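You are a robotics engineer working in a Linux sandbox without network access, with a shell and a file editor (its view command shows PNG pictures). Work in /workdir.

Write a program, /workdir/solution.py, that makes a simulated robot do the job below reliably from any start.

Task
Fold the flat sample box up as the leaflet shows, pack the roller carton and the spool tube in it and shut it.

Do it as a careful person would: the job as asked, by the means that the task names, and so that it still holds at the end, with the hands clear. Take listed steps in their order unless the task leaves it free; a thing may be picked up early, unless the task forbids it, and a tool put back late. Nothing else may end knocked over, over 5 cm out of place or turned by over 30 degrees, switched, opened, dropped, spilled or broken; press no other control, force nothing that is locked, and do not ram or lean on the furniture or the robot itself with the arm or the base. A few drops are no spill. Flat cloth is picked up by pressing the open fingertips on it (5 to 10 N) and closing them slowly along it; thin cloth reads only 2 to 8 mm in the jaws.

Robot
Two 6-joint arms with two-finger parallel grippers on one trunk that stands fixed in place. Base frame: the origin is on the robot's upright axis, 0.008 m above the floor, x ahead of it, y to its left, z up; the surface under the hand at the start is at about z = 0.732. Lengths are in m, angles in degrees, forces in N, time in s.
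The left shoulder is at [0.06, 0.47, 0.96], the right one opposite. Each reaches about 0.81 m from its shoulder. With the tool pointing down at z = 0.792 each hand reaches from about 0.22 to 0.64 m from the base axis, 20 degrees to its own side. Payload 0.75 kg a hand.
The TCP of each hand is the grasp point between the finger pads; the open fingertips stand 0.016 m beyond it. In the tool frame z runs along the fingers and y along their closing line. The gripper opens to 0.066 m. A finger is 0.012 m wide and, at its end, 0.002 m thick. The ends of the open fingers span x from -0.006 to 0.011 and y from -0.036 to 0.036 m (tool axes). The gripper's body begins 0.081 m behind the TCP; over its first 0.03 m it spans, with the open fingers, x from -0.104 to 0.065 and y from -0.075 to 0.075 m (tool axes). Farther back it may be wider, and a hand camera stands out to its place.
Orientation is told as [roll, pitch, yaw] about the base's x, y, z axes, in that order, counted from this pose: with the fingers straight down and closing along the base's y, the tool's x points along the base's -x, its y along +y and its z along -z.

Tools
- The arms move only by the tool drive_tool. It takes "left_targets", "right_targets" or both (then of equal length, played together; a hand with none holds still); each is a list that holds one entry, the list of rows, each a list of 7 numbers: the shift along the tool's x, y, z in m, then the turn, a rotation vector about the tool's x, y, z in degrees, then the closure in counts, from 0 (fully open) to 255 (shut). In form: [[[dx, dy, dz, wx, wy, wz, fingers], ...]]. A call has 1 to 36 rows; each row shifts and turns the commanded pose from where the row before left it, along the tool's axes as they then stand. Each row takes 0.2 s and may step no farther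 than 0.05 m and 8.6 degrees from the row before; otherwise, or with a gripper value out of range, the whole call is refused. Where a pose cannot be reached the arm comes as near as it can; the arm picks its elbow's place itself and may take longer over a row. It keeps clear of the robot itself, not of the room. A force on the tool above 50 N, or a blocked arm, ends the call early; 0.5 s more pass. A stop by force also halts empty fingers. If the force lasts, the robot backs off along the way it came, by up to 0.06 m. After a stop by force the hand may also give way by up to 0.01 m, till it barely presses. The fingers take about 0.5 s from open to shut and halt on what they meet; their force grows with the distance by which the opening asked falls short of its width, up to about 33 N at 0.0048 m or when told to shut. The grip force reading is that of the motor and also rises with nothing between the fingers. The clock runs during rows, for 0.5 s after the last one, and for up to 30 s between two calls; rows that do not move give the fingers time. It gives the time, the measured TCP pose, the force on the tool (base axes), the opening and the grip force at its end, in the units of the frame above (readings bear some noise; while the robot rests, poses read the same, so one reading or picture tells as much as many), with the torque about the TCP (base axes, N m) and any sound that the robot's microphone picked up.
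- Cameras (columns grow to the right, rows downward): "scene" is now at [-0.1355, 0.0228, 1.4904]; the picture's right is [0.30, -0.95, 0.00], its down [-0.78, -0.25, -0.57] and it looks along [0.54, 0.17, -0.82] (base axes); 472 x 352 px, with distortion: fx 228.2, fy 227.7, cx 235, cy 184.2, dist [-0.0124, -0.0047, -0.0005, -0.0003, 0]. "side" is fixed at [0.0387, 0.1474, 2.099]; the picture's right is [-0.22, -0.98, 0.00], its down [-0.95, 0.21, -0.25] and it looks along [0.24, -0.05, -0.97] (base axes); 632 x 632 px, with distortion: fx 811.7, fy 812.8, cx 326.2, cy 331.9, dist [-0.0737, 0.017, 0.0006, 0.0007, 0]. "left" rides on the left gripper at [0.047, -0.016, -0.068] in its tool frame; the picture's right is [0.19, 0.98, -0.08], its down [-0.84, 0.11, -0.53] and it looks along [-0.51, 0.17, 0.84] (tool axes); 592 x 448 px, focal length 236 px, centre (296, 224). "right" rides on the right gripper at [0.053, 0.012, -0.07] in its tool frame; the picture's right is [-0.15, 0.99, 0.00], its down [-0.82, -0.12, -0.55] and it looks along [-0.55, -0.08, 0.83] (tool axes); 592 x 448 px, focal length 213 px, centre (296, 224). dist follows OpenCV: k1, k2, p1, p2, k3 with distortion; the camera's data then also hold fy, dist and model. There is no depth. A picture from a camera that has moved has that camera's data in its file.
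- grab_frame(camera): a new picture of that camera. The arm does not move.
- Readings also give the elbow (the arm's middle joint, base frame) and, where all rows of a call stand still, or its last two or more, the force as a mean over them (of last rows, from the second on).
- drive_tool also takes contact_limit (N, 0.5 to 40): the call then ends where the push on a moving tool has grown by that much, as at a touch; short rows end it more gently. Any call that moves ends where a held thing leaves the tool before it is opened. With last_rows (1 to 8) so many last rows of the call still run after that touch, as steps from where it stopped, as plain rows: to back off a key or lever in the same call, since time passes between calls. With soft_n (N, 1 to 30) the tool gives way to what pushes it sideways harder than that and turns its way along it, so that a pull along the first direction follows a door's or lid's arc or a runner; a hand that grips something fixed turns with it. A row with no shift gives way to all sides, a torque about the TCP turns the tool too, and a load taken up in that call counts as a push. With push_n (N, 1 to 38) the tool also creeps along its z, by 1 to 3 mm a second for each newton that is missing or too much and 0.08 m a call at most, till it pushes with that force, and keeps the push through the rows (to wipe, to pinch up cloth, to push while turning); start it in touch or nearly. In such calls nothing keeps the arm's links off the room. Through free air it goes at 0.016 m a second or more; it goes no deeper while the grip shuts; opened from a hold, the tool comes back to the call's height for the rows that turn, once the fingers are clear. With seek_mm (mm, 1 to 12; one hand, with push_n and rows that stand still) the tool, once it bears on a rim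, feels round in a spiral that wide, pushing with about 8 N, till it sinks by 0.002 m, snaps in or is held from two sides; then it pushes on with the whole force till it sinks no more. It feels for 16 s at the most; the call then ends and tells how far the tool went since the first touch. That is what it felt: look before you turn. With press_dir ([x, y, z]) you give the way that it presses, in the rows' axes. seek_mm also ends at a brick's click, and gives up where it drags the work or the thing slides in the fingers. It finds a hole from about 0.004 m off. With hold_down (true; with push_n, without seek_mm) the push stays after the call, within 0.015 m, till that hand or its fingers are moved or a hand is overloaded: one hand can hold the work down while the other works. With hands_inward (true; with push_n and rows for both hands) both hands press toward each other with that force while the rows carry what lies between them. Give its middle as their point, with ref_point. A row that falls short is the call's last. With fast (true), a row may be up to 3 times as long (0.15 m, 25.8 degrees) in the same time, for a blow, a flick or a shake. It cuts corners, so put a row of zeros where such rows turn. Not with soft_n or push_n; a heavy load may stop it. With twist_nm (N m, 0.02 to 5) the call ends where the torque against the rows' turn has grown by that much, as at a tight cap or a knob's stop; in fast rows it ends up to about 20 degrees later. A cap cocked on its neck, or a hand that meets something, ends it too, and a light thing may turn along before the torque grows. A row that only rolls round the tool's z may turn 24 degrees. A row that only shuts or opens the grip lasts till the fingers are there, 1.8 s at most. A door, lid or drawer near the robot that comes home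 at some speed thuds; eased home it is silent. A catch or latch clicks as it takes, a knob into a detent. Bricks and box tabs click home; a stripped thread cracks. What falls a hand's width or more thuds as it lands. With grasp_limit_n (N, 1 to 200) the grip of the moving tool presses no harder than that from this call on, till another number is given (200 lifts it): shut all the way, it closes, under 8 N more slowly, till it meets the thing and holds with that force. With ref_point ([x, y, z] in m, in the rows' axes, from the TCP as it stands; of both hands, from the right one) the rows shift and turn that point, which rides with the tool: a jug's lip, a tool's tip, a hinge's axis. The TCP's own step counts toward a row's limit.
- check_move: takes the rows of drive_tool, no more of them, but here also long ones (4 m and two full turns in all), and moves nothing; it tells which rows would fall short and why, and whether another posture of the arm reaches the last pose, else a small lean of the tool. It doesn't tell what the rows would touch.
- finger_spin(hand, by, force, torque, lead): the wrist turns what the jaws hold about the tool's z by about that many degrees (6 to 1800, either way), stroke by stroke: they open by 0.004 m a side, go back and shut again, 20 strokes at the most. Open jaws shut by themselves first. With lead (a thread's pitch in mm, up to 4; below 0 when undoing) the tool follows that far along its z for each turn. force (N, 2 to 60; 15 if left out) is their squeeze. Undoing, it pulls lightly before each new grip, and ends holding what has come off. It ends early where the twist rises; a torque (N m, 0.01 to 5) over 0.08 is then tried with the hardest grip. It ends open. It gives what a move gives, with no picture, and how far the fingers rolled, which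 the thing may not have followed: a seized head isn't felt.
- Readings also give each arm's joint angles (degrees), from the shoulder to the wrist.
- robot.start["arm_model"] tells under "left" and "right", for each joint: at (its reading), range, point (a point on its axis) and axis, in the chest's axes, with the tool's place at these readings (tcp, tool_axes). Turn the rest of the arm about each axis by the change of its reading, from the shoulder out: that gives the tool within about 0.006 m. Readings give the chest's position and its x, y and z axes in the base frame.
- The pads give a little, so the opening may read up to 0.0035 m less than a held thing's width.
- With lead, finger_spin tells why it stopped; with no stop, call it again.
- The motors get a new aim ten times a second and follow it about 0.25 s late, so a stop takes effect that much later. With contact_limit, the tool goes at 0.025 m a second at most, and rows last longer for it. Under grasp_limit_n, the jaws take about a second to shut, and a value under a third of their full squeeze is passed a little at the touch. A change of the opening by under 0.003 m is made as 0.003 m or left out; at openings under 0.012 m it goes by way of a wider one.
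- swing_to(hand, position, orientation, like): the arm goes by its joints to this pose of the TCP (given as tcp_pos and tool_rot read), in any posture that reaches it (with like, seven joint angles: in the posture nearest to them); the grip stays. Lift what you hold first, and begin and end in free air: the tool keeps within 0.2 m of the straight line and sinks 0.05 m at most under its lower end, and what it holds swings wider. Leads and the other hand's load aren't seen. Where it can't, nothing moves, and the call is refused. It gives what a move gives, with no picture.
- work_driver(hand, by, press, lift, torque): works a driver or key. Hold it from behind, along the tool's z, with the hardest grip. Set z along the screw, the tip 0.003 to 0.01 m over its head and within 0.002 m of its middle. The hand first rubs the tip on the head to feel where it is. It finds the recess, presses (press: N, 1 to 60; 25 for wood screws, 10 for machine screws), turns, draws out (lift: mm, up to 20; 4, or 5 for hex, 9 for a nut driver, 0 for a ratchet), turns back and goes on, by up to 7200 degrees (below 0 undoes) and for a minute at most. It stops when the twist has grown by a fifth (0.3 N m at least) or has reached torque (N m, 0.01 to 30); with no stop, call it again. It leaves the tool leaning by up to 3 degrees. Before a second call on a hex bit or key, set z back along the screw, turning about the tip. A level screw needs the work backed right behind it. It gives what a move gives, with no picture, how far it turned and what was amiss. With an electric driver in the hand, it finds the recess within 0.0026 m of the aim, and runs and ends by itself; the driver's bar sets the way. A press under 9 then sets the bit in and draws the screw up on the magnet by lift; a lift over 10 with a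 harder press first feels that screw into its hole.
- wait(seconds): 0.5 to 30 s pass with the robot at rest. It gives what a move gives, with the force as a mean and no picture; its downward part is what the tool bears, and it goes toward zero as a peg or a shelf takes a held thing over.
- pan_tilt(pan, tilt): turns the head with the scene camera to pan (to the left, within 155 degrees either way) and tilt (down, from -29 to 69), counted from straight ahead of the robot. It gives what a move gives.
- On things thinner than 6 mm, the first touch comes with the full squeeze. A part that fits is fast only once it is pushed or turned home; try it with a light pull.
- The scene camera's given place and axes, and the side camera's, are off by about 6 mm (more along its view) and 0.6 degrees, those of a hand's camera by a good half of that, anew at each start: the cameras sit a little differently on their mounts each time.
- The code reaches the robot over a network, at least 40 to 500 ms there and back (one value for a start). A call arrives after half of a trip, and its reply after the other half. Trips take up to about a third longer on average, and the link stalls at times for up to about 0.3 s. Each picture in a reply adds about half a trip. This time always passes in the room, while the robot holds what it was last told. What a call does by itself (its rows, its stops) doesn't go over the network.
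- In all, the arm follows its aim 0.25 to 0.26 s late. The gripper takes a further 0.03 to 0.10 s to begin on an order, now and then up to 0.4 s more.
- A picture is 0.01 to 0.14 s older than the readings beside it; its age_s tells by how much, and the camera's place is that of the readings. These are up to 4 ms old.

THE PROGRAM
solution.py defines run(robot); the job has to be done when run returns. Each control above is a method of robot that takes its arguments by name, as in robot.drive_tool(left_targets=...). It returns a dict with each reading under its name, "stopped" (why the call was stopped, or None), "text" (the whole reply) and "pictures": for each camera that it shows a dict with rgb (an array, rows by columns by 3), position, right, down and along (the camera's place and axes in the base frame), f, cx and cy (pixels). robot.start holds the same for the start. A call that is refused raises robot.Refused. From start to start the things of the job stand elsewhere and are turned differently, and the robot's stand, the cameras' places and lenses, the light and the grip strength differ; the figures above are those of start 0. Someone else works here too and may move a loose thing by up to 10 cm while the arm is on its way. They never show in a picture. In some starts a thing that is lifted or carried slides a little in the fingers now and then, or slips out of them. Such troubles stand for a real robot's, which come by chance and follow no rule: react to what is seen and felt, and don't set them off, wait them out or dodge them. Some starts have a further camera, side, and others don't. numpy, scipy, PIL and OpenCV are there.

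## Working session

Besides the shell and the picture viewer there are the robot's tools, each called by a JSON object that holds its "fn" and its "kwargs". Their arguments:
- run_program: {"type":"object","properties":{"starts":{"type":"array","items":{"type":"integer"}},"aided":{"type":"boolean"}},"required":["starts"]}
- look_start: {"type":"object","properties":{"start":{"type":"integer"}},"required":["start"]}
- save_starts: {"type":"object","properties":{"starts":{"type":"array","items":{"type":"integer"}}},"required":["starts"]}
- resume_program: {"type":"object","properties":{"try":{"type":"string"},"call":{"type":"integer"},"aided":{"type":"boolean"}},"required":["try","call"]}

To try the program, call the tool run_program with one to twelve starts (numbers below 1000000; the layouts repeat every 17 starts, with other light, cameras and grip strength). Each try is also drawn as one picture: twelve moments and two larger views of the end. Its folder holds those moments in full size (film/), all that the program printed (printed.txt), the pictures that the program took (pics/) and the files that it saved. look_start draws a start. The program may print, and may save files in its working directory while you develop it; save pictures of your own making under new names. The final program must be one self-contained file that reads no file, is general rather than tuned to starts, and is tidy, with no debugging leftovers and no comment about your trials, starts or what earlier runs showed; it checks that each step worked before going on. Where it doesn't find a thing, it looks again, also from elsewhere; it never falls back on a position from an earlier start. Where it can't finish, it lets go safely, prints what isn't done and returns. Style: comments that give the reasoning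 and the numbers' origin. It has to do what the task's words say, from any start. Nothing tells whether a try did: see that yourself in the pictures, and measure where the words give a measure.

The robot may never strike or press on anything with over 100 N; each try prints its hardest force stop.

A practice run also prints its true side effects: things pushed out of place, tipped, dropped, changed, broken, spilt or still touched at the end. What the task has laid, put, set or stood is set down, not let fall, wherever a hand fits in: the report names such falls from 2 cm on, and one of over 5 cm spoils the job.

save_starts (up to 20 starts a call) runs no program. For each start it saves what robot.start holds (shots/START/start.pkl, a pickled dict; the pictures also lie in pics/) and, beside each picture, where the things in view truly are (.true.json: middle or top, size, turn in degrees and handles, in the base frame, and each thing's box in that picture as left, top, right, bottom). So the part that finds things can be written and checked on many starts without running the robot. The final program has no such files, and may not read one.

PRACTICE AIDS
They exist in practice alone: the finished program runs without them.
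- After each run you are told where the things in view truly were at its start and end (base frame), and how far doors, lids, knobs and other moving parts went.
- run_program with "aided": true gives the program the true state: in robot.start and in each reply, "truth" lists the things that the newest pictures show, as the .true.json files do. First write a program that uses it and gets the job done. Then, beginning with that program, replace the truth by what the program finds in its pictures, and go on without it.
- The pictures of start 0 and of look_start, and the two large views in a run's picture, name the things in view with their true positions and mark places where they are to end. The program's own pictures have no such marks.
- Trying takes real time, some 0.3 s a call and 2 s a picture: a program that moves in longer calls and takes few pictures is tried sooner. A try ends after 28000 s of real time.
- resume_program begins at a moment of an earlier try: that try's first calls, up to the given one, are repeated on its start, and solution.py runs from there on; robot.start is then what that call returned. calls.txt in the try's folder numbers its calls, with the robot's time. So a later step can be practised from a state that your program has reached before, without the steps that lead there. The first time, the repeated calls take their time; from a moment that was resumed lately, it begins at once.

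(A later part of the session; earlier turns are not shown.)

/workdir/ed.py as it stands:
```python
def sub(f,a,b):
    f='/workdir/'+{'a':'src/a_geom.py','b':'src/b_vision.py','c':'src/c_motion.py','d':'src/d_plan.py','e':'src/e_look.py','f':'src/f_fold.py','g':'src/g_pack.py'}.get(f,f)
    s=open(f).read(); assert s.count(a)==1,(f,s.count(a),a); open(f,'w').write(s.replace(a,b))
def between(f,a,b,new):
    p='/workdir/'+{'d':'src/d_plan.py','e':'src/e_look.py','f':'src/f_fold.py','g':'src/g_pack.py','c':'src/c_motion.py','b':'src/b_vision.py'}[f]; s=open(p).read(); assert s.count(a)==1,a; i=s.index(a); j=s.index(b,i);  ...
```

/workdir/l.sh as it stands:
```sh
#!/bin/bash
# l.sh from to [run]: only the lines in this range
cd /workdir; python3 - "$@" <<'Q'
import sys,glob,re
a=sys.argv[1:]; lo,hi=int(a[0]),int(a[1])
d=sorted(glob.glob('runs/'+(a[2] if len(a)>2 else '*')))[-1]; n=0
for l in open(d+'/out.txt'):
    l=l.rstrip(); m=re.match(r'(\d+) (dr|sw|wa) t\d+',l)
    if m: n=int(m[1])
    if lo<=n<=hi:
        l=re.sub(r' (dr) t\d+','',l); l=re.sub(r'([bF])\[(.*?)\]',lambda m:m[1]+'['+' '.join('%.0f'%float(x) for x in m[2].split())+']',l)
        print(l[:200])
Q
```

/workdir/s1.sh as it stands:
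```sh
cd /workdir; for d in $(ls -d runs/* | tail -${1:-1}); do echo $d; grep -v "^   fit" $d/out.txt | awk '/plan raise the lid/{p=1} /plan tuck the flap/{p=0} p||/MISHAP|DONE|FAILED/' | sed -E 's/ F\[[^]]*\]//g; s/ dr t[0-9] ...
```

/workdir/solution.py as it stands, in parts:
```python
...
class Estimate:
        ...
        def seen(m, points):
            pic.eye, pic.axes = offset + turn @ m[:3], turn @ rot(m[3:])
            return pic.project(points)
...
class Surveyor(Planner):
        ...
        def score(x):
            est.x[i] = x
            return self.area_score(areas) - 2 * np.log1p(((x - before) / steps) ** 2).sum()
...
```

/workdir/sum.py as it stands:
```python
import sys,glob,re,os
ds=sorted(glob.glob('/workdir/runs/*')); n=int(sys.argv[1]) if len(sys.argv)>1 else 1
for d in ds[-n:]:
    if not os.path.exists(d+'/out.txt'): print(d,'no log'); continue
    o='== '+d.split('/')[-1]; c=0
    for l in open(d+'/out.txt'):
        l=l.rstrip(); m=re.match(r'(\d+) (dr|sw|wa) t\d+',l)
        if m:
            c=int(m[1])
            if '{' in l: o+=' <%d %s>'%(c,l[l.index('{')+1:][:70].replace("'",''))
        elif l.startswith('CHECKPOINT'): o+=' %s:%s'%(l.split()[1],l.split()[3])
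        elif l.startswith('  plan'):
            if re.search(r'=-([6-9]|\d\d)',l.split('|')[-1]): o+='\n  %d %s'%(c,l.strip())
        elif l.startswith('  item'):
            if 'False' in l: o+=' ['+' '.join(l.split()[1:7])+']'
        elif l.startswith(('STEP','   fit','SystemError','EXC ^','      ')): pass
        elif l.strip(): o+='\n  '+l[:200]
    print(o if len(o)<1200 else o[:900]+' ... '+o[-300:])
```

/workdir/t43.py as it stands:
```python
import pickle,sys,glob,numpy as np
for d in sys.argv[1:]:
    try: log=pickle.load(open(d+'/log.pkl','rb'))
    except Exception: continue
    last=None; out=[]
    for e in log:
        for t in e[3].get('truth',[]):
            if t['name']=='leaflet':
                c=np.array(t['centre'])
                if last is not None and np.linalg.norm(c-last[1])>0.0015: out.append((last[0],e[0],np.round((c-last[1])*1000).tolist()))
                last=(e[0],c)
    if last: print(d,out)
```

```bash
cd /workdir; python3 sum.py 12; python3 t43.py runs/082_start* | grep -v "\[\]"; ./s1.sh 12 | grep "runs\|wing+=\(9[5-9]\|1..\)" | cut -c1-150
```

```text
== 082_start100
    outline [482.0 30.0 4.0] 0.66
    outline [674.0 24.0 0.0] 0.90 1:18 2:31 3:113 4:223 5:257 6:285 7:305 <337 heard: click, click}> 8:350 9:376 10:448 11:463 12:478 13:517
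  DONE 0 back=90 lid=93 flap=87 wing+=88 wing-=88 top=89 inner=90
== 082_start101
    outline [366.0 -18.0 18.0] 0.67
    outline [606.0 -40.0 6.0] 0.86 1:18 2:47 3:121 4:188 5:222 6:250 7:270 <288 heard: click, click}> 8:299 9:325 10:407 11:423 12:438 13:480
  DONE 0 back=90 lid=93 flap=87 wing+=88 wing-=88 top=89 inner=90
== 082_start102
    outline [345.0 66.0 -20.0] 0.68
    outline [592.0 -97.0 -6.0] 0.82 1:18
  MISHAP 25 stopped in row 5 (left hand): the held thing left the tool; the commanded pose is now the measured one @ make_room>set_aside>carry>move>drive 2:32 3:110 4:176 5:210 6:238 7:258 <276 heard: click, click}> 8:287 9:313 10:394 11:411 12:426 13:466
  DONE 1 back=90 lid=93 flap=88 wing+=88 wing-=88 top=90 inner=90
== 082_start103
    outline [312.0 -120.0 -22.5] 0.56
    outline [572.0 -208.0 -12.5] 0.68 1:18 2:43 3:122 4:189 5:243 6:282 7:302 <321 heard: click, click}> 8:332 9:358 10:420 11:435 12:450 13:490
  DONE 0 back=90 lid=90 flap=90 wing+=88 wing-=88 top=91 inner=88
== 082_start104
    outline [269.0 -184.0 -38.0] 0.58
    outline [443.0 -416.0 -43.0] 0.60 1:18 2:60 3:138 4:219 5:275 6:329 7:349 <368 heard: click, click}> 8:379 9:405 10:472 11:487 12:502 13:541
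  DONE 0 back=90 lid=90 flap=90 wing+=88 wing-=88 top=91 inner=88
== 082_start106
    outline [458.0 -122.0 -24.0] 0.69
    outline [657.0 -118.0 -16.5] 0.89 1:18 2:43 3:140 4:206 5:240 6:269 7:289 <307 heard: click, click}> 8:319 9:345 10:417 11:432 12:447 13:486
  DONE 0 back=87 lid=93 flap=87 wing+=88 wing-=88 top=91 inner=88
== 082_start109
    outline [496.0 -109.0 -4.0] 0.68
    outline [737.0 -170.0 -8.0] 0.87 1:18 2:31 3:114 4:216 5:250 6:278 7:298 <316 heard: click, click}> 8:327 9:353 10:425 11:440 12:455 13:494
  DONE 0 back=87 lid=93 flap=87 wing+=88 wing-=88 top=90 inner=90
== 082_start95
    outline [434.0 -70.0 -8.0] 0.71
    outline [658.0 -109.0 -6.0] 0.86 1:18 2:43 3:158 4:240 5:273 6:301 7:321 <341 heard: click, click}> 8:352 9:378 10:450 11:465 12:480 13:520
  DONE 0 back=89 lid=91 flap=89 wing+=88 wing-=88 top=91 inner=88
== 082_start96
    outline [426.0 -186.0 -2.0] 0.66
    outline [587.0 -270.0 -12.0] 0.72 1:18
  29 plan carry the roller carton right (1, -45, 10, -22, 24) 14 0 | reach=-18 8s 2:55 <123 stopped: stopped in row 3 (right hand): the force on the tool passe>
  MISHAP 123 stopped in row 3 (right hand): the force on the tool passed its limit at 50 N (the readings are from after the stop); the commanded pose is now the me @ first_side>raise_side>take_side>move 3:169 4:232 5:265 6:320 7:340 <360 heard: click, click}> 8:371 9:397 10:478 11:493 12:508 13:554
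  DONE 1 back=89 lid=91 flap=89 wing+=88 wing-=88 top=90 inner=89
== 082_start97
    outline [297.0 -48.0 14.0] 0.67
    outline [598.0 -263.0 10.0] 0.78 1:18 2:43 3:117 4:187 5:221 6:249 7:269 <287 heard: click, click}> 8:298 9:324 10:396 11:411 12:426 13:466
  DONE 0 back=89 lid=92 flap=88 wing+=88 wing-=88 top=90 inner=90
== 082_start98
    outline [414.0 -34.0 -32.0] 0.68
    outline [605.0 -265.0 -6.0] 0.76 1:18 2:31 3:106 4:171 5:205 6:233 7:253 <272 heard: click, click}> 8:283 9:309 10:381 11:396 12:411 13:452
  DONE 0 back=88 lid=92 flap=87 wing+=88 wing-=88 top=91 inner=88
== 082_start99
    outline [316.0 53.0 11.0] 0.67
    outline [624.0 33.0 3.0] 0.80 1:18 2:19 3:115 4:189 5:223 6:278 7:298 <316 heard: click, click}> 8:327 9:353 10:425 11:441
  MISHAP 449 stopped in row 15 (left hand): the held thing left the tool; the commanded pose is now the measured one @ pack>carry>move>drive [461 spool left False [-59.5 -50.9]] 12:478 13:518
  DONE 1 back=88 lid=92 flap=87 wing+=88 wing-=88 top=90 inner=90
runs/082_start100
495 L e[4.5 0.2 -0.1] w57.2 R e[-2.8 -1.2 -0.2] w56.4  lid=56 wing+=106 wing-=112 
runs/082_start101
458 L e[4.1 3.4 -0.2] w56.7 R e[-2.8 -2.8 -2.2] w56.3 box [359 12 751] -17 t0 lid=55 wing+=103 wing-=114 
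runs/082_start102
444 L e[1.5 2.4 0.5] w59.2 R e[-1.7 0.2 -1.5] w56.3 box [352 11 734] -16 t0 lid=55 wing+=102 wing-=105 
runs/082_start103
467 L e[3.7 3.9 1.7] w59.2 R e[-0.8 0.0 2.3] w57.0 box [361 5 746] -17 t0 lid=56 wing+=102 wing-=108 
runs/082_start104
519 L e[2.7 1.5 1.0] w56.8 R e[-1.3 -1.3 3.5] w57.0  lid=56 wing+=104 wing-=107 
runs/082_start106
464 L e[2.9 1.6 1.0] w57.3 R e[-3.1 -1.6 -0.7] w56.3 box [355 3 734] -18 t0 lid=55 wing+=104 wing-=110 
runs/082_start109
472 L e[6.2 3.0 -0.5] w57.4 R e[-2.9 -2.4 -0.3] w56.6 box [356 8 737] -17 t0 lid=56 wing+=105 wing-=115 
runs/082_start95
497 L e[3.3 3.2 1.4] w56.7 R e[-3.4 -1.0 -1.0] w57.3 box [360 -1 740] -18 t0 lid=55 wing+=105 wing-=110 
runs/082_start96
525 L e[1.6 3.0 0.9] w56.7 R e[-3.9 -0.1 -1.0] w57.0 box [355 10 741] -17 t0 lid=55 wing+=106 wing-=107 
526 L e[-3.7 1.4 0.2] w62.9 R e[-11.2 1.6 -4.4] w62.0  lid=64 wing+=95 wing-=87 
runs/082_start97
443 L e[2.4 3.0 0.1] w59.2 R e[-0.5 -1.7 -0.7] w56.3 box [355 8 746] -18 t0 lid=55 wing+=102 wing-=106 
runs/082_start98
430 L e[3.6 5.1 1.9] w59.2 R e[-0.8 -2.0 -0.3] w56.3 box [359 5 735] -16 t0 lid=55 wing+=103 wing-=108 
runs/082_start99
496 L e[2.7 3.5 -0.1] w58.8 R e[-1.8 0.4 -0.6] w57.1 box [359 0 736] -18 t0 lid=56 wing+=103 wing-=107 
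```

```bash
cd /workdir; sed -i 's/; say(.  outline.*; return r$/; return r/' dev/dbg.py; tail -4 dev/dbg.py; ./l.sh 112 124 082_start96 | cut -c1-150 | awk '/^   fit/{n++; if(n>2){last=$0; next}} !/^   fit/{if(last)print last; last=""; n=0} {print}' | head -40
```

```text
_find_outline = View.find_outline
def dev_find_outline(self, *a):
    r = _find_outline(self, *a); return r
View.find_outline = dev_find_outline
112 R b[-103 4 9] e[-3.6 0.5 -1.8] F[-3 1 7] w41.8  side-=47
113 R b[-105 4 14] e[1.2 0.5 -1.7] F[2 2 -3] w65.7 box [435 -187 741] -3 t0 side-=36
114 R b[-94 2 65] e[-1.0 -1.1 0.3] F[-1 -0 -2] w65.7
   fit scene 0.95 [0.1 -1.8 0.7] 0.1
   fit right 0.83 [-0.2 -1.6 0.6] 0.1
   fit right 0.83 [-0.6 -1.8 0.7] -0.0 back=28(-0)
117 R b[-2 -51 214] e[1.0 0.1 2.1] F[1 0 -2] w65.7
   fit right 0.95 [-0.3 -1.6 0.6] -0.0
   fit scene 0.92 [-0.2 -1.8 0.6] 0.0
   fit scene 0.82 [-0.3 -1.5 0.6] 0.1 front=17(0)
  plan take a side right 0.6 side- -1 0 0 |  1s
120 R b[-105 4 60] e[0.9 0.5 -0.3] F[0 1 1] w59.8
   fit right 0.87 [0.3 -2.3 0.6] -0.1
122 R b[-106 4 6] e[-0.7 1.0 0.9] F[1 1 2] w56.7
123 R b[-104 5 8] e[-17.6 1.2 -8.0] F[0 1 0] w30.7 box [440 -187 741] -3 t0  {'stopped': 'stopped in row 3 (right hand): the force on the tool passed 
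MISHAP 123 stopped in row 3 (right hand): the force on the tool passed its limit at 50 N (the readings are from after the stop); the commanded pose is
124 R b[-103 4 79] e[0.7 -0.2 1.0] F[-0 1 -3] w54.6
```

```bash
cd /workdir; cat src/*.py > solution.py; python3 -m py_compile solution.py; python3 -m pyflakes solution.py 2>/dev/null | head; grep -n -i "truth\|trial\|debug\|start [0-9]\|earlier\|open(\|pickle\|print(" solution.py; sed -n 1,32p solution.py; python3 -c "
import random; random.seed(5); out=[]
for L in list(range(17))+[5,9,2,11,7,0,15]:
    out.append(17*random.randrange(20,50000)+L)
print(out)"
```

```text
1013:                for trial in (x + step, x - step):
1014:                    if (value := score(trial)) > best:
1015:                        x, best = trial, value
2399:            print(f"Stopped: {mishap}. Not done: {'; '.join(name for name, _ in steps[number:])}.")
2402:    print("The box is folded, packed and shut.")
import contextlib
import functools
import itertools
import math
import re

import cv2
import numpy as np
from scipy.ndimage import map_coordinates
from scipy.spatial import ConvexHull
from scipy.spatial.transform import Rotation

MM = 0.001
DEG = math.pi / 180
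EX, EY, EZ = np.eye(3)
HANDS = ("left", "right")


# ---------------------------------------------------------------- rotations

def unit(v):
    v = np.asarray(v, float)
    return v / np.linalg.norm(v, axis=-1, keepdims=True)


def rot(v):
    return cv2.Rodrigues(np.asarray(v, float))[0]


def rotvec(R):
    return Rotation.from_matrix(R).as_rotvec()

[694314, 284921, 826763, 399775, 769577, 824658, 726773, 590859, 32648, 519104, 277807, 723378, 58118, 175096, 126477, 414560, 522936, 275048, 424550, 606137, 113945, 639768, 278120, 14958]
```

```bash
cd /workdir; head -3 src/a_geom.py; sed -n 33,249p src/a_geom.py | grep -n '#\|"""' | cut -c1-150; cat src/c_motion.py
```

```text
import contextlib
import functools
import itertools
15:    """Tool axes from the way that the fingers point and the way that they close."""
24:# ---------------------------------------------------------------- the robot
26:# Link lengths and shoulders are those of robot.start["arm_model"].
28:TIP = 0.016                  # the fingertips' distance beyond the TCP
34:    """Fingertip position, tool axes, joint axes and points on them. The joints are waist,
35:    upper arm from upright, elbow from straight, forearm roll, wrist bend and tool roll."""
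49:    """The elbow-up joints for a fingertip pose; out of reach, the arm is stretched."""
67:    """Each joint's load from the arm's own weight, about 1 at a usual reach. The masses (kg)
68:    are those of a light arm; only their pattern matters, as the give is fitted."""
80:    """A convex body as its half spaces."""
89:    """The corners of a finger's last 30 mm, fitted to its outline in the hands' own cameras."""
96:    """Corners of the hand's convex parts, from the fingertips in tool axes, as measured in
98:    housing on -x, the camera bracket on +x, and the wrist."""
111:# ---------------------------------------------------------------- the blank
121:    """The panels: parent, a point of the crease, the way out from it, and the outline, in mm
123:    front wall lies toward +y, the lid toward -y; "+" and "-" name the two sides along x."""
169:    """For each panel, (R, t) that takes a point of the flat blank to its place at these
170:    crease angles (radians, by name)."""
181:    """The flat blank as a picture of panel numbers, 2 px a mm, with the origin at (300, 640)."""
199:    """Points every 3 mm along all outlines: place, outward normal, panel, and the number of
200:    the crease that they lie on (-1 on a cut edge)."""


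# ---------------------------------------------------------------- moving

OPEN, SHUT = 0.066, 0.0
HARD = 200               # the grip limit that lifts the limit


class Stuck(Exception):
    """A step that cannot be done, or that has failed."""


class Cramped(Stuck):
    """A move for which there is no room."""


class Pose:
    """Where a hand's fingertips are to be, their opening (None: as before), and the force in N
    with which they are to bear on what they touch."""

    def __init__(self, tip, axes, opening=None, push=(0, 0, 0)):
        self.tip, self.axes = np.array(tip, float), axes
        self.opening, self.push = opening, np.array(push, float)

    def but(self, shift=(0, 0, 0), opening=None, push=(0, 0, 0)):
        return Pose(self.tip + shift, self.axes, self.opening if opening is None else opening, push)

    def back(self, distance):
        return self.but(-distance * self.axes[:, 2])

    def toward(self, other, share):
        return Pose(self.tip + share * (other.tip - self.tip),
                    self.axes @ rot(share * rotvec(self.axes.T @ other.axes)),
                    self.opening + share * (other.opening - self.opening),
                    self.push + share * (other.push - self.push))


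def on_panel(frame, point, axes, opening, finger=0):
    """The pose that puts the middle of one finger's end (+1 or -1; 0: midway between the two)
    at a point of a panel. Point (mm) and tool axes are given as on the flat blank."""
    R, t = frame
    middle = np.array([3.4 * MM, finger * opening / 2, 0])
    return Pose(t + R @ (np.array(point) * MM - axes @ middle), R @ axes, opening)


class Arm:
    """Turns wanted joint angles into commands. A joint with friction stays behind its command
    by a fixed angle, on the side that it came from, so the command is given that much lead."""

    # From readings against commands: the droop and the friction both grow with a joint's load.
    DROOP = np.array([0, 0.87, 0.35, 0.3, 0.3, 0]) * DEG
    LAG = np.array([0.06, 0, 0, 0.1, 0.22, 0.12]) * DEG
    LAG_BY_LOAD = np.array([0, 0.55, 0.35, 0, 0, 0]) * DEG
    STIFFNESS = np.array([130, 450, 400, 40, 100, 20.0])          # N m a radian, from pressing

    def __init__(self, hand, q, pose):
        self.hand, self.aim = hand, pose
        self.restart(q)

    def restart(self, q):
        """A stop makes the measured pose the command, from which the arm then sinks a little."""
        self.wanted, self.lost = q, True
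        self.way = np.clip(3 * weight_torques(self.hand, q), -1, 1) * (self.DROOP > 0)
        self.command = q + self.lead(q)

    def lead(self, q):
        load = weight_torques(self.hand, q)
        return (self.LAG + self.LAG_BY_LOAD * abs(load)) * self.way - self.DROOP * load

    def row(self, q, pose):
        """The drive row that leads to these joint readings."""
        self.way = np.clip(self.way + wrap(q - self.wanted) / (0.1 * DEG), -1, 1)
        p0, R0 = forward(self.hand, self.command)[:2]
        self.aim, self.wanted = pose, q
        self.command = q + self.lead(q) + jacobian(self.hand, q)[:3].T @ pose.push / self.STIFFNESS
        self.command[4] = min(self.command[4], 124.5 * DEG)       # the wrist's end would stop both arms
        p1, R1 = forward(self.hand, self.command)[:2]
        shift, turn = (p1 - TIP * R1[:, 2]) - (p0 - TIP * R0[:, 2]), rotvec(R0.T @ R1)
        # What a row cannot hold is left to the next one.
        excess = max(np.linalg.norm(shift) / 0.049, np.linalg.norm(turn) / (8.5 * DEG))
        if excess > 1:
            shift, turn = shift / excess, turn / excess
            self.command = inverse(self.hand, p0 + shift + TIP * R0 @ (rot(turn)[:, 2] - EZ), R0 @ rot(turn))
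        counts = round(255 * (1 - min(max(pose.opening / OPEN, 0), 1)))
        return [*map(float, shift @ R0), *map(float, turn / DEG), counts]


class Rig:
    """The robot together with the estimate: moves in true coordinates and takes pictures."""

    def __init__(self, robot):
        self.robot, self.sounds, self.force = robot, [], {}
        self.est = Estimate(robot.start)
        self.arms = {h: Arm(h, self.est.joints[h], Pose(*self.est.hand_pose(h), OPEN)) for h in HANDS}

    def call(self, tool, **arguments):
        reply = getattr(self.robot, tool)(**arguments)
        if "left_tcp_pos" in reply:
            self.sounds.append(reply.get("heard") or "")
            self.force = {hand: np.array(reply.get(hand + "_mean force", reply[hand + "_force"])) for hand in HANDS}
            self.est.take_readings(reply)
        return reply

    def aim(self, hand):
        return self.arms[hand].aim

    def tip(self, hand):
        return self.est.hand_pose(hand)[0]

    def lag(self, hand):
        """How far the fingertips are from where they are to be."""
        return self.tip(hand) - self.aim(hand).tip

    def swing(self, hand, pose):
        """Goes by the joints, which also makes the commanded pose known exactly."""
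        arm = self.arms[hand]
        q = self.est.joints_for(hand, pose.tip, pose.axes)
        tip, R = forward(hand, q)[:2]
        s = 1 if hand == "right" else -1
        like = np.array([s * q[0], q[1], 0, q[2], s * q[3], q[4], s * q[5]]) / DEG + [0, -11.3, 0, 11.3, 0, 0, 0]
        self.call("swing_to", hand=hand, position=(tip - TIP * R[:, 2]).tolist(), like=like.tolist(),
                  orientation=Rotation.from_matrix(R @ DOWN).as_euler("xyz", degrees=True).tolist())
        arm.way = np.sign(wrap(q - arm.wanted))
        arm.aim, arm.wanted, arm.command = pose.but(opening=arm.aim.opening), q, q
        arm.lost = False

    def move(self, speed=0.1, rest=0, **paths):
        """Leads each named hand through its poses (one, or a list), the hands in step, at this
        speed in m/s; then rests for so many rows."""
        options = {k: paths.pop(k) for k in list(paths) if k not in HANDS}
        paths = {h: p if isinstance(p, list) else [p] for h, p in paths.items()}
        steps = {h: [] for h in paths}
        now = {h: self.aim(h) for h in paths}
        for k in range(max(map(len, paths.values()))):
            goal = {h: p[min(k, len(p) - 1)] for h, p in paths.items()}
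            goal = {h: Pose(g.tip, g.axes, now[h].opening if g.opening is None else g.opening, g.push)
                    for h, g in goal.items()}
            count = math.ceil(max(max(np.linalg.norm(goal[h].tip - now[h].tip) / (0.2 * speed),
                                      np.linalg.norm(rotvec(now[h].axes.T @ goal[h].axes))
                                      / min(5.5 * DEG, speed * 2), 0.5) for h in paths))
            for h in paths:
                if now[h].opening == SHUT < goal[h].opening:
                    now[h] = now[h].but(opening=self.est.opening[h], push=now[h].push)
                steps[h] += [now[h].toward(goal[h], (i + 1) / count) for i in range(count)]
            now = goal
        self.drive({h: s + s[-1:] * rest for h, s in steps.items()}, **options)

    def drive(self, steps, go_on=6, **options):
        """Plays the steps. The robot also stops when card that both fingers touched gives way,
        or when a load keeps the hand 3 degrees off its row; that is gone on from so many times."""
        while any(steps.values()):
            rows = {h + "_targets": [[self.arms[h].row(self.est.joints_for(h, p.tip, p.axes), p) for p in s[:36]]]
                    for h, s in steps.items()}
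            reply, done = self.call("drive_tool", **rows, **options), 36
            stopped = reply["stopped"] or next((text for key, text in reply.items() if "out of reach" in key), None)
            if stopped:
                halted = HANDS if reply["stopped"] else list(steps)
                for hand in halted:
                    self.arms[hand].restart(self.est.joints[hand])
                row, go_on = re.search(r"row (\d+).*(held thing|short by 0.0 m)", stopped), go_on - 1
                if not row or go_on < 0:
                    for hand in steps:
                        self.arms[hand].aim = Pose(*self.est.hand_pose(hand), self.aim(hand).opening)
                    raise Stuck(stopped)
                count, done = max(map(len, steps.values())), max(int(row[1]) - 2, 0)
                steps = {h: steps.get(h, [self.aim(h)] * count) for h in halted}
            steps = {h: s[done:] for h, s in steps.items()}

    def picture(self, camera):
        pic = Picture(camera, self.call("grab_frame", camera=camera)["pictures"][camera])
        self.est.attach(pic)
        return pic
```

```bash
cd /workdir && cat > e1.py <<'EOF'
from ed import *
sub('a','import contextlib\n','''"""Folds the flat sample box up, packs the roller carton and the spool tube in it and shuts it.

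The order is the leaflet's: sides, ears, front wall and its roll into the slots, back wall, wings
and flap, then the items and the lid. Folded card springs back, so each crease is bent beyond
where it is to stay.

The arms are soft and their readings are some degrees off. So a jointed model of the blank is
fitted to the pictures of the head's and the hands' cameras, which tells at once where the box is,
how each crease stands and how the arms err. Each step is planned against that model, corrected by
a look from close by, and checked afterwards; one that has failed is done again from what is seen.
"""
import contextlib
''')
sub('e','''                for trial in (x + step, x - step):
                    if (value := score(trial)) > best:
                        x, best = trial, value
''','''                for near in (x + step, x - step):
                    if (value := score(near)) > best:
                        x, best = near, value
''')
EOF
python3 e1.py; awk 'length>120' src/*.py; cat src/*.py > solution.py; python3 -m py_compile solution.py; rm -rf src_083; cp -r src src_083; cp solution.py final_083.py
```

```text
(no output)
```

{"fn": "run_program", "kwargs": {"starts": [694314,284921,826763,399775,769577,824658,726773,590859,32648,519104,277807,723378]}}

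```text
start 694314: the program ran to its end; ended at 1338 s after 480 calls; force stops 0; side effects: none; picture: runs/083_start694314/film.png
truly, at the start (base frame, m): flat sample box middle [0.333, 0.059, 0.734], turned 159.0 degrees; roller carton middle [0.438, 0.299, 0.742], turned -99.0 degrees; flat sample box inside top [0.332, 0.057, 0.735], turned 159.0 degrees; spool tube middle [0.359, 0.321, 0.743], turned -82.0 degrees; flat sample box back wall middle [0.298, -0.033, 0.734], turned to -0.0 degrees (shut 90.0, open 0.0); flat sample box left back ear middle [0.402, -0.072, 0.734], turned to 0.0 degrees (shut 90.0, open 0.0); flat sample box left side middle [0.436, 0.02, 0.734], turned to 0.0 degrees (shut 90.0, open 0.0); flat sample box lid middle [0.265, -0.12, 0.734], turned to 0.0 degrees (shut 90.0, open 0.0); flat sample box left lid wing middle [0.358, -0.159, 0.734], turned to 0.0 degrees (shut 90.0, open 0.0); flat sample box front wall middle [0.367, 0.151, 0.734], turned to -0.0 degrees (shut 90.0, open 0.0); flat sample box right back ear middle [0.195, 0.006, 0.734], turned to 0.0 degrees (shut 90.0, open 0.0); flat sample box right side middle [0.229, 0.098, 0.734], turned to 0.0 degrees (shut 90.0, open 0.0); flat sample box left front ear middle [0.471, 0.113, 0.734], turned to -0.0 degrees (shut 90.0, open 0.0); flat sample box wall top middle [0.377, 0.176, 0.734], turned to -0.0 degrees (shut 90.0, open 0.0); flat sample box right lid wing middle [0.17, -0.088, 0.734], turned to 0.0 degrees (shut 90.0, open 0.0); flat sample box inner wall middle [0.387, 0.201, 0.734], turned to 0.0 degrees (shut 90.0, open 0.0)
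truly, at the end (base frame, m): flat sample box middle [0.357, 0.017, 0.734], turned 162.0 degrees; roller carton middle [0.347, -0.012, 0.745], turned -18.0 degrees; flat sample box inside top [0.356, 0.016, 0.735], turned 162.0 degrees; spool tube middle [0.363, 0.042, 0.746], turned 163.0 degrees; flat sample box right back ear middle [0.278, -0.032, 0.758], turned to 89.5 degrees (shut 90.0, open 0.0); flat sample box back wall middle [0.334, -0.054, 0.758], turned to 88.6 degrees (shut 90.0, open 0.0); flat sample box left back ear middle [0.392, -0.068, 0.758], turned to 89.5 degrees (shut 90.0, open 0.0); flat sample box lid middle [0.355, 0.012, 0.781], turned to 92.3 degrees (shut 90.0, open 0.0); flat sample box right lid wing middle [0.277, 0.039, 0.762], turned to 87.7 degrees (shut 90.0, open 0.0); flat sample box right side middle [0.274, 0.044, 0.758], turned to 89.3 degrees (shut 90.0, open 0.0); flat sample box right front ear middle [0.324, 0.102, 0.758], turned to 89.6 degrees (shut 90.0, open 0.0); flat sample box left lid wing middle [0.435, -0.011, 0.762], turned to 87.7 degrees (shut 90.0, open 0.0); flat sample box wall top middle [0.378, 0.085, 0.782], turned to 90.1 degrees (shut 90.0, open 0.0); flat sample box left side middle [0.439, -0.009, 0.758], turned to 89.5 degrees (shut 90.0, open 0.0)
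truly, parts that move: flat sample box back wall turns from 90 (shut) to 0 (open) degrees: -0 at the start, -2.1 to 90.5 on the way, 88.6 at the end; flat sample box left back ear turns from 90 (shut) to 0 (open) degrees: 0 at the start, 0 to 144.5 on the way, 89.5 at the end; flat sample box left side turns from 90 (shut) to 0 (open) degrees: 0 at the start, 0 to 123.6 on the way, 89.5 at the end; flat sample box lid turns from 90 (shut) to 0 (open) degrees: 0 at the start, -0.3 to 92.3 on the way, 92.3 at the end; flat sample box left lid wing turns from 90 (shut) to 0 (open) degrees: 0 at the start, -0.3 to 124 on the way, 87.7 at the end; flat sample box front wall turns from 90 (shut) to 0 (open) degrees: -0 at the start, -1.6 to 91.2 on the way, 89.4 at the end; flat sample box right back ear turns from 90 (shut) to 0 (open) degrees: 0 at the start, 0 to 144.5 on the way, 89.5 at the end; flat sample box right side turns from 90 (shut) to 0 (open) degrees: 0 at the start, 0 to 129 on the way, 89.3 at the end
The box is folded, packed and shut.

start 284921: the program ran to its end; ended at 1285 s after 486 calls; force stops 0; side effects: none; picture: runs/083_start284921/film.png
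truly, at the start (base frame, m): flat sample box middle [0.312, -0.115, 0.746], turned 158.0 degrees; roller carton middle [0.377, 0.145, 0.754], turned 40.0 degrees; flat sample box inside top [0.312, -0.117, 0.747], turned 158.0 degrees; spool tube middle [0.547, 0.207, 0.755], turned 34.0 degrees; flat sample box left side middle [0.415, -0.156, 0.746], turned to 0.0 degrees (shut 90.0, open 0.0); flat sample box left back ear middle [0.379, -0.247, 0.746], turned to 0.0 degrees (shut 90.0, open 0.0); flat sample box left front ear middle [0.452, -0.063, 0.746], turned to -0.0 degrees (shut 90.0, open 0.0); flat sample box front wall middle [0.348, -0.024, 0.746], turned to -0.0 degrees (shut 90.0, open 0.0); flat sample box back wall middle [0.276, -0.207, 0.746], turned to -0.0 degrees (shut 90.0, open 0.0); flat sample box wall top middle [0.358, 0.001, 0.746], turned to -0.0 degrees (shut 90.0, open 0.0); flat sample box inner wall middle [0.368, 0.026, 0.746], turned to 0.0 degrees (shut 90.0, open 0.0); flat sample box right side middle [0.209, -0.075, 0.746], turned to 0.0 degrees (shut 90.0, open 0.0); flat sample box left lid wing middle [0.334, -0.333, 0.746], turned to 0.0 degrees (shut 90.0, open 0.0); flat sample box lid middle [0.242, -0.293, 0.746], turned to 0.0 degrees (shut 90.0, open 0.0); flat sample box right back ear middle [0.173, -0.166, 0.746], turned to 0.0 degrees (shut 90.0, open 0.0); flat sample box right front ear middle [0.246, 0.018, 0.746], turned to -0.0 degrees (shut 90.0, open 0.0)
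truly, at the end (base frame, m): flat sample box middle [0.358, 0.001, 0.746], turned 162.0 degrees; roller carton middle [0.347, -0.027, 0.757], turned 162.0 degrees; flat sample box inside top [0.357, -0.001, 0.747], turned 162.0 degrees; spool tube middle [0.37, 0.026, 0.758], turned 162.0 degrees; flat sample box right back ear middle [0.279, -0.048, 0.77], turned to 89.7 degrees (shut 90.0, open 0.0); flat sample box back wall middle [0.335, -0.07, 0.77], turned to 90.1 degrees (shut 90.0, open 0.0); flat sample box left back ear middle [0.392, -0.085, 0.77], turned to 89.7 degrees (shut 90.0, open 0.0); flat sample box lid middle [0.356, -0.004, 0.794], turned to 90.0 degrees (shut 90.0, open 0.0); flat sample box right lid wing middle [0.278, 0.025, 0.776], turned to 87.7 degrees (shut 90.0, open 0.0); flat sample box right side middle [0.275, 0.028, 0.77], turned to 89.2 degrees (shut 90.0, open 0.0); flat sample box left lid wing middle [0.436, -0.027, 0.776], turned to 87.8 degrees (shut 90.0, open 0.0); flat sample box left side middle [0.44, -0.026, 0.77], turned to 89.7 degrees (shut 90.0, open 0.0); flat sample box right front ear middle [0.325, 0.086, 0.77], turned to 89.6 degrees (shut 90.0, open 0.0); flat sample box wall top middle [0.38, 0.068, 0.794], turned to 90.4 degrees (shut 90.0, open 0.0)
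truly, parts that move: flat sample box left side turns from 90 (shut) to 0 (open) degrees: 0 at the start, 0 to 128.9 on the way, 89.7 at the end; flat sample box left back ear turns from 90 (shut) to 0 (open) degrees: 0 at the start, -0.9 to 145 on the way, 89.7 at the end; flat sample box left front ear turns from 90 (shut) to 0 (open) degrees: -0 at the start, -0 to 144.2 on the way, 89.6 at the end; flat sample box front wall turns from 90 (shut) to 0 (open) degrees: -0 at the start, -0.7 to 91.3 on the way, 89.4 at the end; flat sample box back wall turns from 90 (shut) to 0 (open) degrees: -0 at the start, -1.2 to 90.5 on the way, 90.1 at the end; flat sample box wall top turns from 90 (shut) to 0 (open) degrees: -0 at the start, -0.1 to 97.4 on the way, 90.4 at the end; flat sample box inner wall turns from 90 (shut) to 0 (open) degrees: 0 at the start, 0 to 111.2 on the way, 88.7 at the end; flat sample box right side turns from 90 (shut) to 0 (open) degrees: 0 at the start, 0 to 128.8 on the way, 89.2 at the end
The box is folded, packed and shut.

start 826763: the program ran to its end; ended at 1288 s after 517 calls; force stops 0; side effects: none; picture: runs/083_start826763/film.png
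truly, at the start (base frame, m): flat sample box middle [0.258, -0.182, 0.736], turned 142.0 degrees; roller carton middle [0.405, 0.094, 0.744], turned -62.0 degrees; flat sample box inside top [0.257, -0.184, 0.737], turned 142.0 degrees; spool tube middle [0.468, -0.046, 0.745], turned -165.0 degrees; flat sample box right front ear middle [0.233, -0.035, 0.736], turned to -0.0 degrees (shut 90.0, open 0.0); flat sample box left side middle [0.345, -0.251, 0.736], turned to 0.0 degrees (shut 90.0, open 0.0); flat sample box left back ear middle [0.284, -0.327, 0.736], turned to 0.0 degrees (shut 90.0, open 0.0); flat sample box inner wall middle [0.352, -0.062, 0.736], turned to 0.0 degrees (shut 90.0, open 0.0); flat sample box wall top middle [0.336, -0.084, 0.736], turned to -0.0 degrees (shut 90.0, open 0.0); leaflet middle [0.506, -0.477, 0.867], turned -134.0 degrees; flat sample box front wall middle [0.319, -0.105, 0.736], turned to -0.0 degrees (shut 90.0, open 0.0); flat sample box left front ear middle [0.407, -0.172, 0.736], turned to -0.0 degrees (shut 90.0, open 0.0); flat sample box back wall middle [0.197, -0.26, 0.736], turned to -0.0 degrees (shut 90.0, open 0.0); flat sample box left lid wing middle [0.217, -0.397, 0.736], turned to 0.0 degrees (shut 90.0, open 0.0); flat sample box right side middle [0.171, -0.114, 0.736], turned to 0.0 degrees (shut 90.0, open 0.0); flat sample box lid middle [0.14, -0.333, 0.736], turned to 0.0 degrees (shut 90.0, open 0.0)
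truly, at the end (base frame, m): flat sample box middle [0.361, 0.005, 0.736], turned 164.0 degrees; roller carton middle [0.349, -0.024, 0.747], turned 164.0 degrees; flat sample box inside top [0.361, 0.003, 0.737], turned 164.0 degrees; spool tube middle [0.368, 0.031, 0.748], turned 164.0 degrees; flat sample box back wall middle [0.34, -0.067, 0.76], turned to 88.7 degrees (shut 90.0, open 0.0); flat sample box left back ear middle [0.399, -0.08, 0.76], turned to 89.5 degrees (shut 90.0, open 0.0); leaflet middle [0.506, -0.477, 0.867], turned -134.0 degrees; flat sample box lid middle [0.359, -0.001, 0.783], turned to 91.8 degrees (shut 90.0, open 0.0); flat sample box right lid wing middle [0.281, 0.025, 0.765], turned to 87.7 degrees (shut 90.0, open 0.0); flat sample box right side middle [0.278, 0.029, 0.76], turned to 89.2 degrees (shut 90.0, open 0.0); flat sample box left lid wing middle [0.44, -0.021, 0.765], turned to 87.8 degrees (shut 90.0, open 0.0); flat sample box left side middle [0.444, -0.019, 0.76], turned to 89.8 degrees (shut 90.0, open 0.0); flat sample box right front ear middle [0.326, 0.089, 0.76], turned to 89.6 degrees (shut 90.0, open 0.0)
truly, parts that move: flat sample box right front ear turns from 90 (shut) to 0 (open) degrees: -0 at the start, -0 to 144.7 on the way, 89.6 at the end; flat sample box left side turns from 90 (shut) to 0 (open) degrees: 0 at the start, 0 to 121.7 on the way, 89.8 at the end; flat sample box left back ear turns from 90 (shut) to 0 (open) degrees: 0 at the start, -0.1 to 144.9 on the way, 89.5 at the end; flat sample box inner wall turns from 90 (shut) to 0 (open) degrees: 0 at the start, 0 to 108.9 on the way, 88.7 at the end; flat sample box wall top turns from 90 (shut) to 0 (open) degrees: -0 at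 the start, -0 to 97.8 on the way, 90.5 at the end; flat sample box front wall turns from 90 (shut) to 0 (open) degrees: -0 at the start, -1.1 to 91.3 on the way, 89.4 at the end; flat sample box left front ear turns from 90 (shut) to 0 (open) degrees: -0 at the start, -0 to 144 on the way, 89.6 at the end; flat sample box back wall turns from 90 (shut) to 0 (open) degrees: -0 at the start, -1.3 to 90.6 on the way, 88.7 at the end
The box is folded, packed and shut.

start 399775: the program ran to its end; ended at 1338 s after 491 calls; force stops 0; side effects: none; picture: runs/083_start399775/film.png
truly, at the start (base frame, m): flat sample box middle [0.3, -0.12, 0.751], turned -163.0 degrees; roller carton middle [0.47, 0.259, 0.76], turned -135.0 degrees; flat sample box inside top [0.301, -0.121, 0.753], turned -163.0 degrees; spool tube middle [0.257, 0.238, 0.761], turned 149.0 degrees; flat sample box left side middle [0.406, -0.088, 0.751], turned to 0.0 degrees (shut 90.0, open 0.0); flat sample box left front ear middle [0.378, 0.008, 0.751], turned to -0.0 degrees (shut 90.0, open 0.0); flat sample box front wall middle [0.272, -0.025, 0.751], turned to -0.0 degrees (shut 90.0, open 0.0); flat sample box wall top middle [0.264, 0.001, 0.751], turned to -0.0 degrees (shut 90.0, open 0.0); flat sample box inner wall middle [0.257, 0.027, 0.751], turned to 0.0 degrees (shut 90.0, open 0.0); flat sample box left back ear middle [0.434, -0.182, 0.751], turned to 0.0 degrees (shut 90.0, open 0.0); flat sample box back wall middle [0.328, -0.214, 0.751], turned to -0.0 degrees (shut 90.0, open 0.0); flat sample box right side middle [0.194, -0.151, 0.751], turned to 0.0 degrees (shut 90.0, open 0.0); flat sample box right back ear middle [0.222,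 -0.245, 0.751], turned to 0.0 degrees (shut 90.0, open 0.0); flat sample box left lid wing middle [0.451, -0.277, 0.751], turned to 0.0 degrees (shut 90.0, open 0.0); flat sample box lid middle [0.354, -0.303, 0.751], turned to 0.0 degrees (shut 90.0, open 0.0); leaflet middle [0.667, -0.14, 0.882], turned -80.0 degrees
truly, at the end (base frame, m): flat sample box middle [0.363, 0.016, 0.751], turned 163.0 degrees; roller carton middle [0.354, -0.015, 0.763], turned -17.0 degrees; flat sample box inside top [0.363, 0.015, 0.753], turned 163.0 degrees; spool tube middle [0.373, 0.038, 0.764], turned 163.0 degrees; flat sample box back wall middle [0.341, -0.056, 0.775], turned to 87.5 degrees (shut 90.0, open 0.0); flat sample box left back ear middle [0.399, -0.069, 0.775], turned to 89.4 degrees (shut 90.0, open 0.0); flat sample box lid middle [0.361, 0.009, 0.796], turned to 95.1 degrees (shut 90.0, open 0.0); flat sample box right lid wing middle [0.283, 0.036, 0.778], turned to 87.8 degrees (shut 90.0, open 0.0); flat sample box right side middle [0.281, 0.042, 0.775], turned to 89.7 degrees (shut 90.0, open 0.0); flat sample box wall top middle [0.384, 0.084, 0.799], turned to 90.2 degrees (shut 90.0, open 0.0); flat sample box left lid wing middle [0.441, -0.013, 0.778], turned to 87.8 degrees (shut 90.0, open 0.0); flat sample box front wall middle [0.385, 0.087, 0.775], turned to 89.4 degrees (shut 90.0, open 0.0); flat sample box left side middle [0.446, -0.009, 0.775], turned to 90.0 degrees (shut 90.0, open 0.0); flat sample box inner wall middle [0.383, 0.08, 0.775], turned to 88.9 degrees (shut 90.0, open 0.0); flat sample box lid flap middle [0.382, 0.076, 0.773], turned to 84.5 degrees (shut 90.0, open 0.0)
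truly, parts that move: flat sample box left side turns from 90 (shut) to 0 (open) degrees: 0 at the start, 0 to 129.6 on the way, 90 at the end; flat sample box left front ear turns from 90 (shut) to 0 (open) degrees: -0 at the start, -0 to 144.6 on the way, 89.6 at the end; flat sample box front wall turns from 90 (shut) to 0 (open) degrees: -0 at the start, -1.6 to 91.3 on the way, 89.4 at the end; flat sample box wall top turns from 90 (shut) to 0 (open) degrees: -0 at the start, -0.1 to 98 on the way, 90.2 at the end; flat sample box inner wall turns from 90 (shut) to 0 (open) degrees: 0 at the start, 0 to 109.3 on the way, 88.9 at the end; flat sample box left back ear turns from 90 (shut) to 0 (open) degrees: 0 at the start, 0 to 145 on the way, 89.4 at the end; flat sample box back wall turns from 90 (shut) to 0 (open) degrees: -0 at the start, -1.3 to 90.5 on the way, 87.5 at the end; flat sample box right side turns from 90 (shut) to 0 (open) degrees: 0 at the start, 0 to 122.6 on the way, 89.7 at the end
The box is folded, packed and shut.

start 769577: the program ran to its end; ended at 1238 s after 450 calls; force stops 0; side effects: none; picture: runs/083_start769577/film.png
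truly, at the start (base frame, m): flat sample box middle [0.46, -0.128, 0.734], turned 157.0 degrees; roller carton middle [0.532, 0.201, 0.743], turned -63.0 degrees; flat sample box inside top [0.459, -0.129, 0.736], turned 157.0 degrees; spool tube middle [0.36, 0.198, 0.744], turned -43.0 degrees; flat sample box right back ear middle [0.32, -0.174, 0.734], turned to 0.0 degrees (shut 90.0, open 0.0); flat sample box right side middle [0.359, -0.084, 0.734], turned to 0.0 degrees (shut 90.0, open 0.0); flat sample box back wall middle [0.421, -0.218, 0.734], turned to -0.0 degrees (shut 90.0, open 0.0); flat sample box right lid wing middle [0.291, -0.266, 0.734], turned to 0.0 degrees (shut 90.0, open 0.0); flat sample box right front ear middle [0.399, 0.008, 0.734], turned to -0.0 degrees (shut 90.0, open 0.0); flat sample box lid middle [0.384, -0.303, 0.734], turned to 0.0 degrees (shut 90.0, open 0.0); flat sample box front wall middle [0.499, -0.038, 0.734], turned to -0.0 degrees (shut 90.0, open 0.0); flat sample box wall top middle [0.51, -0.013, 0.734], turned to -0.0 degrees (shut 90.0, open 0.0); flat sample box left back ear middle [0.523, -0.262, 0.734], turned to 0.0 degrees (shut 90.0, open 0.0); flat sample box left side middle [0.562, -0.172, 0.734], turned to 0.0 degrees (shut 90.0, open 0.0); flat sample box inner wall middle [0.521, 0.012, 0.734], turned to 0.0 degrees (shut 90.0, open 0.0); flat sample box lid flap middle [0.349, -0.384, 0.734], turned to 0.0 degrees (shut 90.0, open 0.0)
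truly, at the end (base frame, m): flat sample box middle [0.359, 0.008, 0.734], turned 164.0 degrees; roller carton middle [0.349, -0.023, 0.746], turned -16.0 degrees; flat sample box inside top [0.359, 0.007, 0.736], turned 164.0 degrees; spool tube middle [0.365, 0.033, 0.747], turned -16.0 degrees; flat sample box right back ear middle [0.282, -0.043, 0.758], turned to 89.6 degrees (shut 90.0, open 0.0); flat sample box back wall middle [0.338, -0.063, 0.759], turned to 89.6 degrees (shut 90.0, open 0.0); flat sample box left back ear middle [0.397, -0.077, 0.759], turned to 89.6 degrees (shut 90.0, open 0.0); flat sample box lid middle [0.358, 0.003, 0.782], turned to 90.6 degrees (shut 90.0, open 0.0); flat sample box right lid wing middle [0.279, 0.029, 0.764], turned to 87.8 degrees (shut 90.0, open 0.0); flat sample box right side middle [0.276, 0.032, 0.759], turned to 89.7 degrees (shut 90.0, open 0.0); flat sample box left lid wing middle [0.438, -0.017, 0.764], turned to 87.7 degrees (shut 90.0, open 0.0); flat sample box right front ear middle [0.324, 0.092, 0.759], turned to 89.6 degrees (shut 90.0, open 0.0); flat sample box left side middle [0.442, -0.016, 0.759], turned to 89.3 degrees (shut 90.0, open 0.0)
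truly, parts that move: flat sample box right back ear turns from 90 (shut) to 0 (open) degrees: 0 at the start, 0 to 144 on the way, 89.6 at the end; flat sample box right side turns from 90 (shut) to 0 (open) degrees: 0 at the start, 0 to 128 on the way, 89.7 at the end; flat sample box back wall turns from 90 (shut) to 0 (open) degrees: -0 at the start, -1.4 to 90.6 on the way, 89.6 at the end; flat sample box right lid wing turns from 90 (shut) to 0 (open) degrees: 0 at the start, 0 to 124 on the way, 87.8 at the end; flat sample box right front ear turns from 90 (shut) to 0 (open) degrees: -0 at the start, -0 to 144.8 on the way, 89.6 at the end; flat sample box lid turns from 90 (shut) to 0 (open) degrees: 0 at the start, -0.8 to 90.6 on the way, 90.6 at the end; flat sample box front wall turns from 90 (shut) to 0 (open) degrees: -0 at the start, -0.9 to 90.9 on the way, 89.4 at the end; flat sample box wall top turns from 90 (shut) to 0 (open) degrees: -0 at the start, -0.1 to 98 on the way, 91.6 at the end
The box is folded, packed and shut.

start 824658: the program ran to its end; ended at 1479 s after 502 calls; force stops 0; side effects: none; picture: runs/083_start824658/film.png
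truly, at the start (base frame, m): flat sample box middle [0.332, -0.153, 0.734], turned 119.0 degrees; roller carton middle [0.582, 0.022, 0.743], turned 58.0 degrees; flat sample box inside top [0.331, -0.154, 0.736], turned 119.0 degrees; spool tube middle [0.365, 0.123, 0.744], turned -128.0 degrees; leaflet middle [0.507, -0.358, 0.866], turned -133.0 degrees; flat sample box left front ear middle [0.473, -0.202, 0.734], turned to -0.0 degrees (shut 90.0, open 0.0); flat sample box left side middle [0.385, -0.25, 0.734], turned to 0.0 degrees (shut 90.0, open 0.0); flat sample box left back ear middle [0.3, -0.297, 0.734], turned to 0.0 degrees (shut 90.0, open 0.0); flat sample box front wall middle [0.418, -0.105, 0.734], turned to -0.0 degrees (shut 90.0, open 0.0); flat sample box wall top middle [0.442, -0.092, 0.734], turned to -0.0 degrees (shut 90.0, open 0.0); flat sample box inner wall middle [0.466, -0.079, 0.734], turned to 0.0 degrees (shut 90.0, open 0.0); flat sample box back wall middle [0.246, -0.2, 0.734], turned to -0.0 degrees (shut 90.0, open 0.0); flat sample box left lid wing middle [0.21, -0.334, 0.734], turned to 0.0 degrees (shut 90.0, open 0.0); flat sample box right front ear middle [0.366, -0.008, 0.734], turned to -0.0 degrees (shut 90.0, open 0.0); flat sample box right side middle [0.279, -0.056, 0.734], turned to 0.0 degrees (shut 90.0, open 0.0); flat sample box lid middle [0.164, -0.245, 0.734], turned to 0.0 degrees (shut 90.0, open 0.0)
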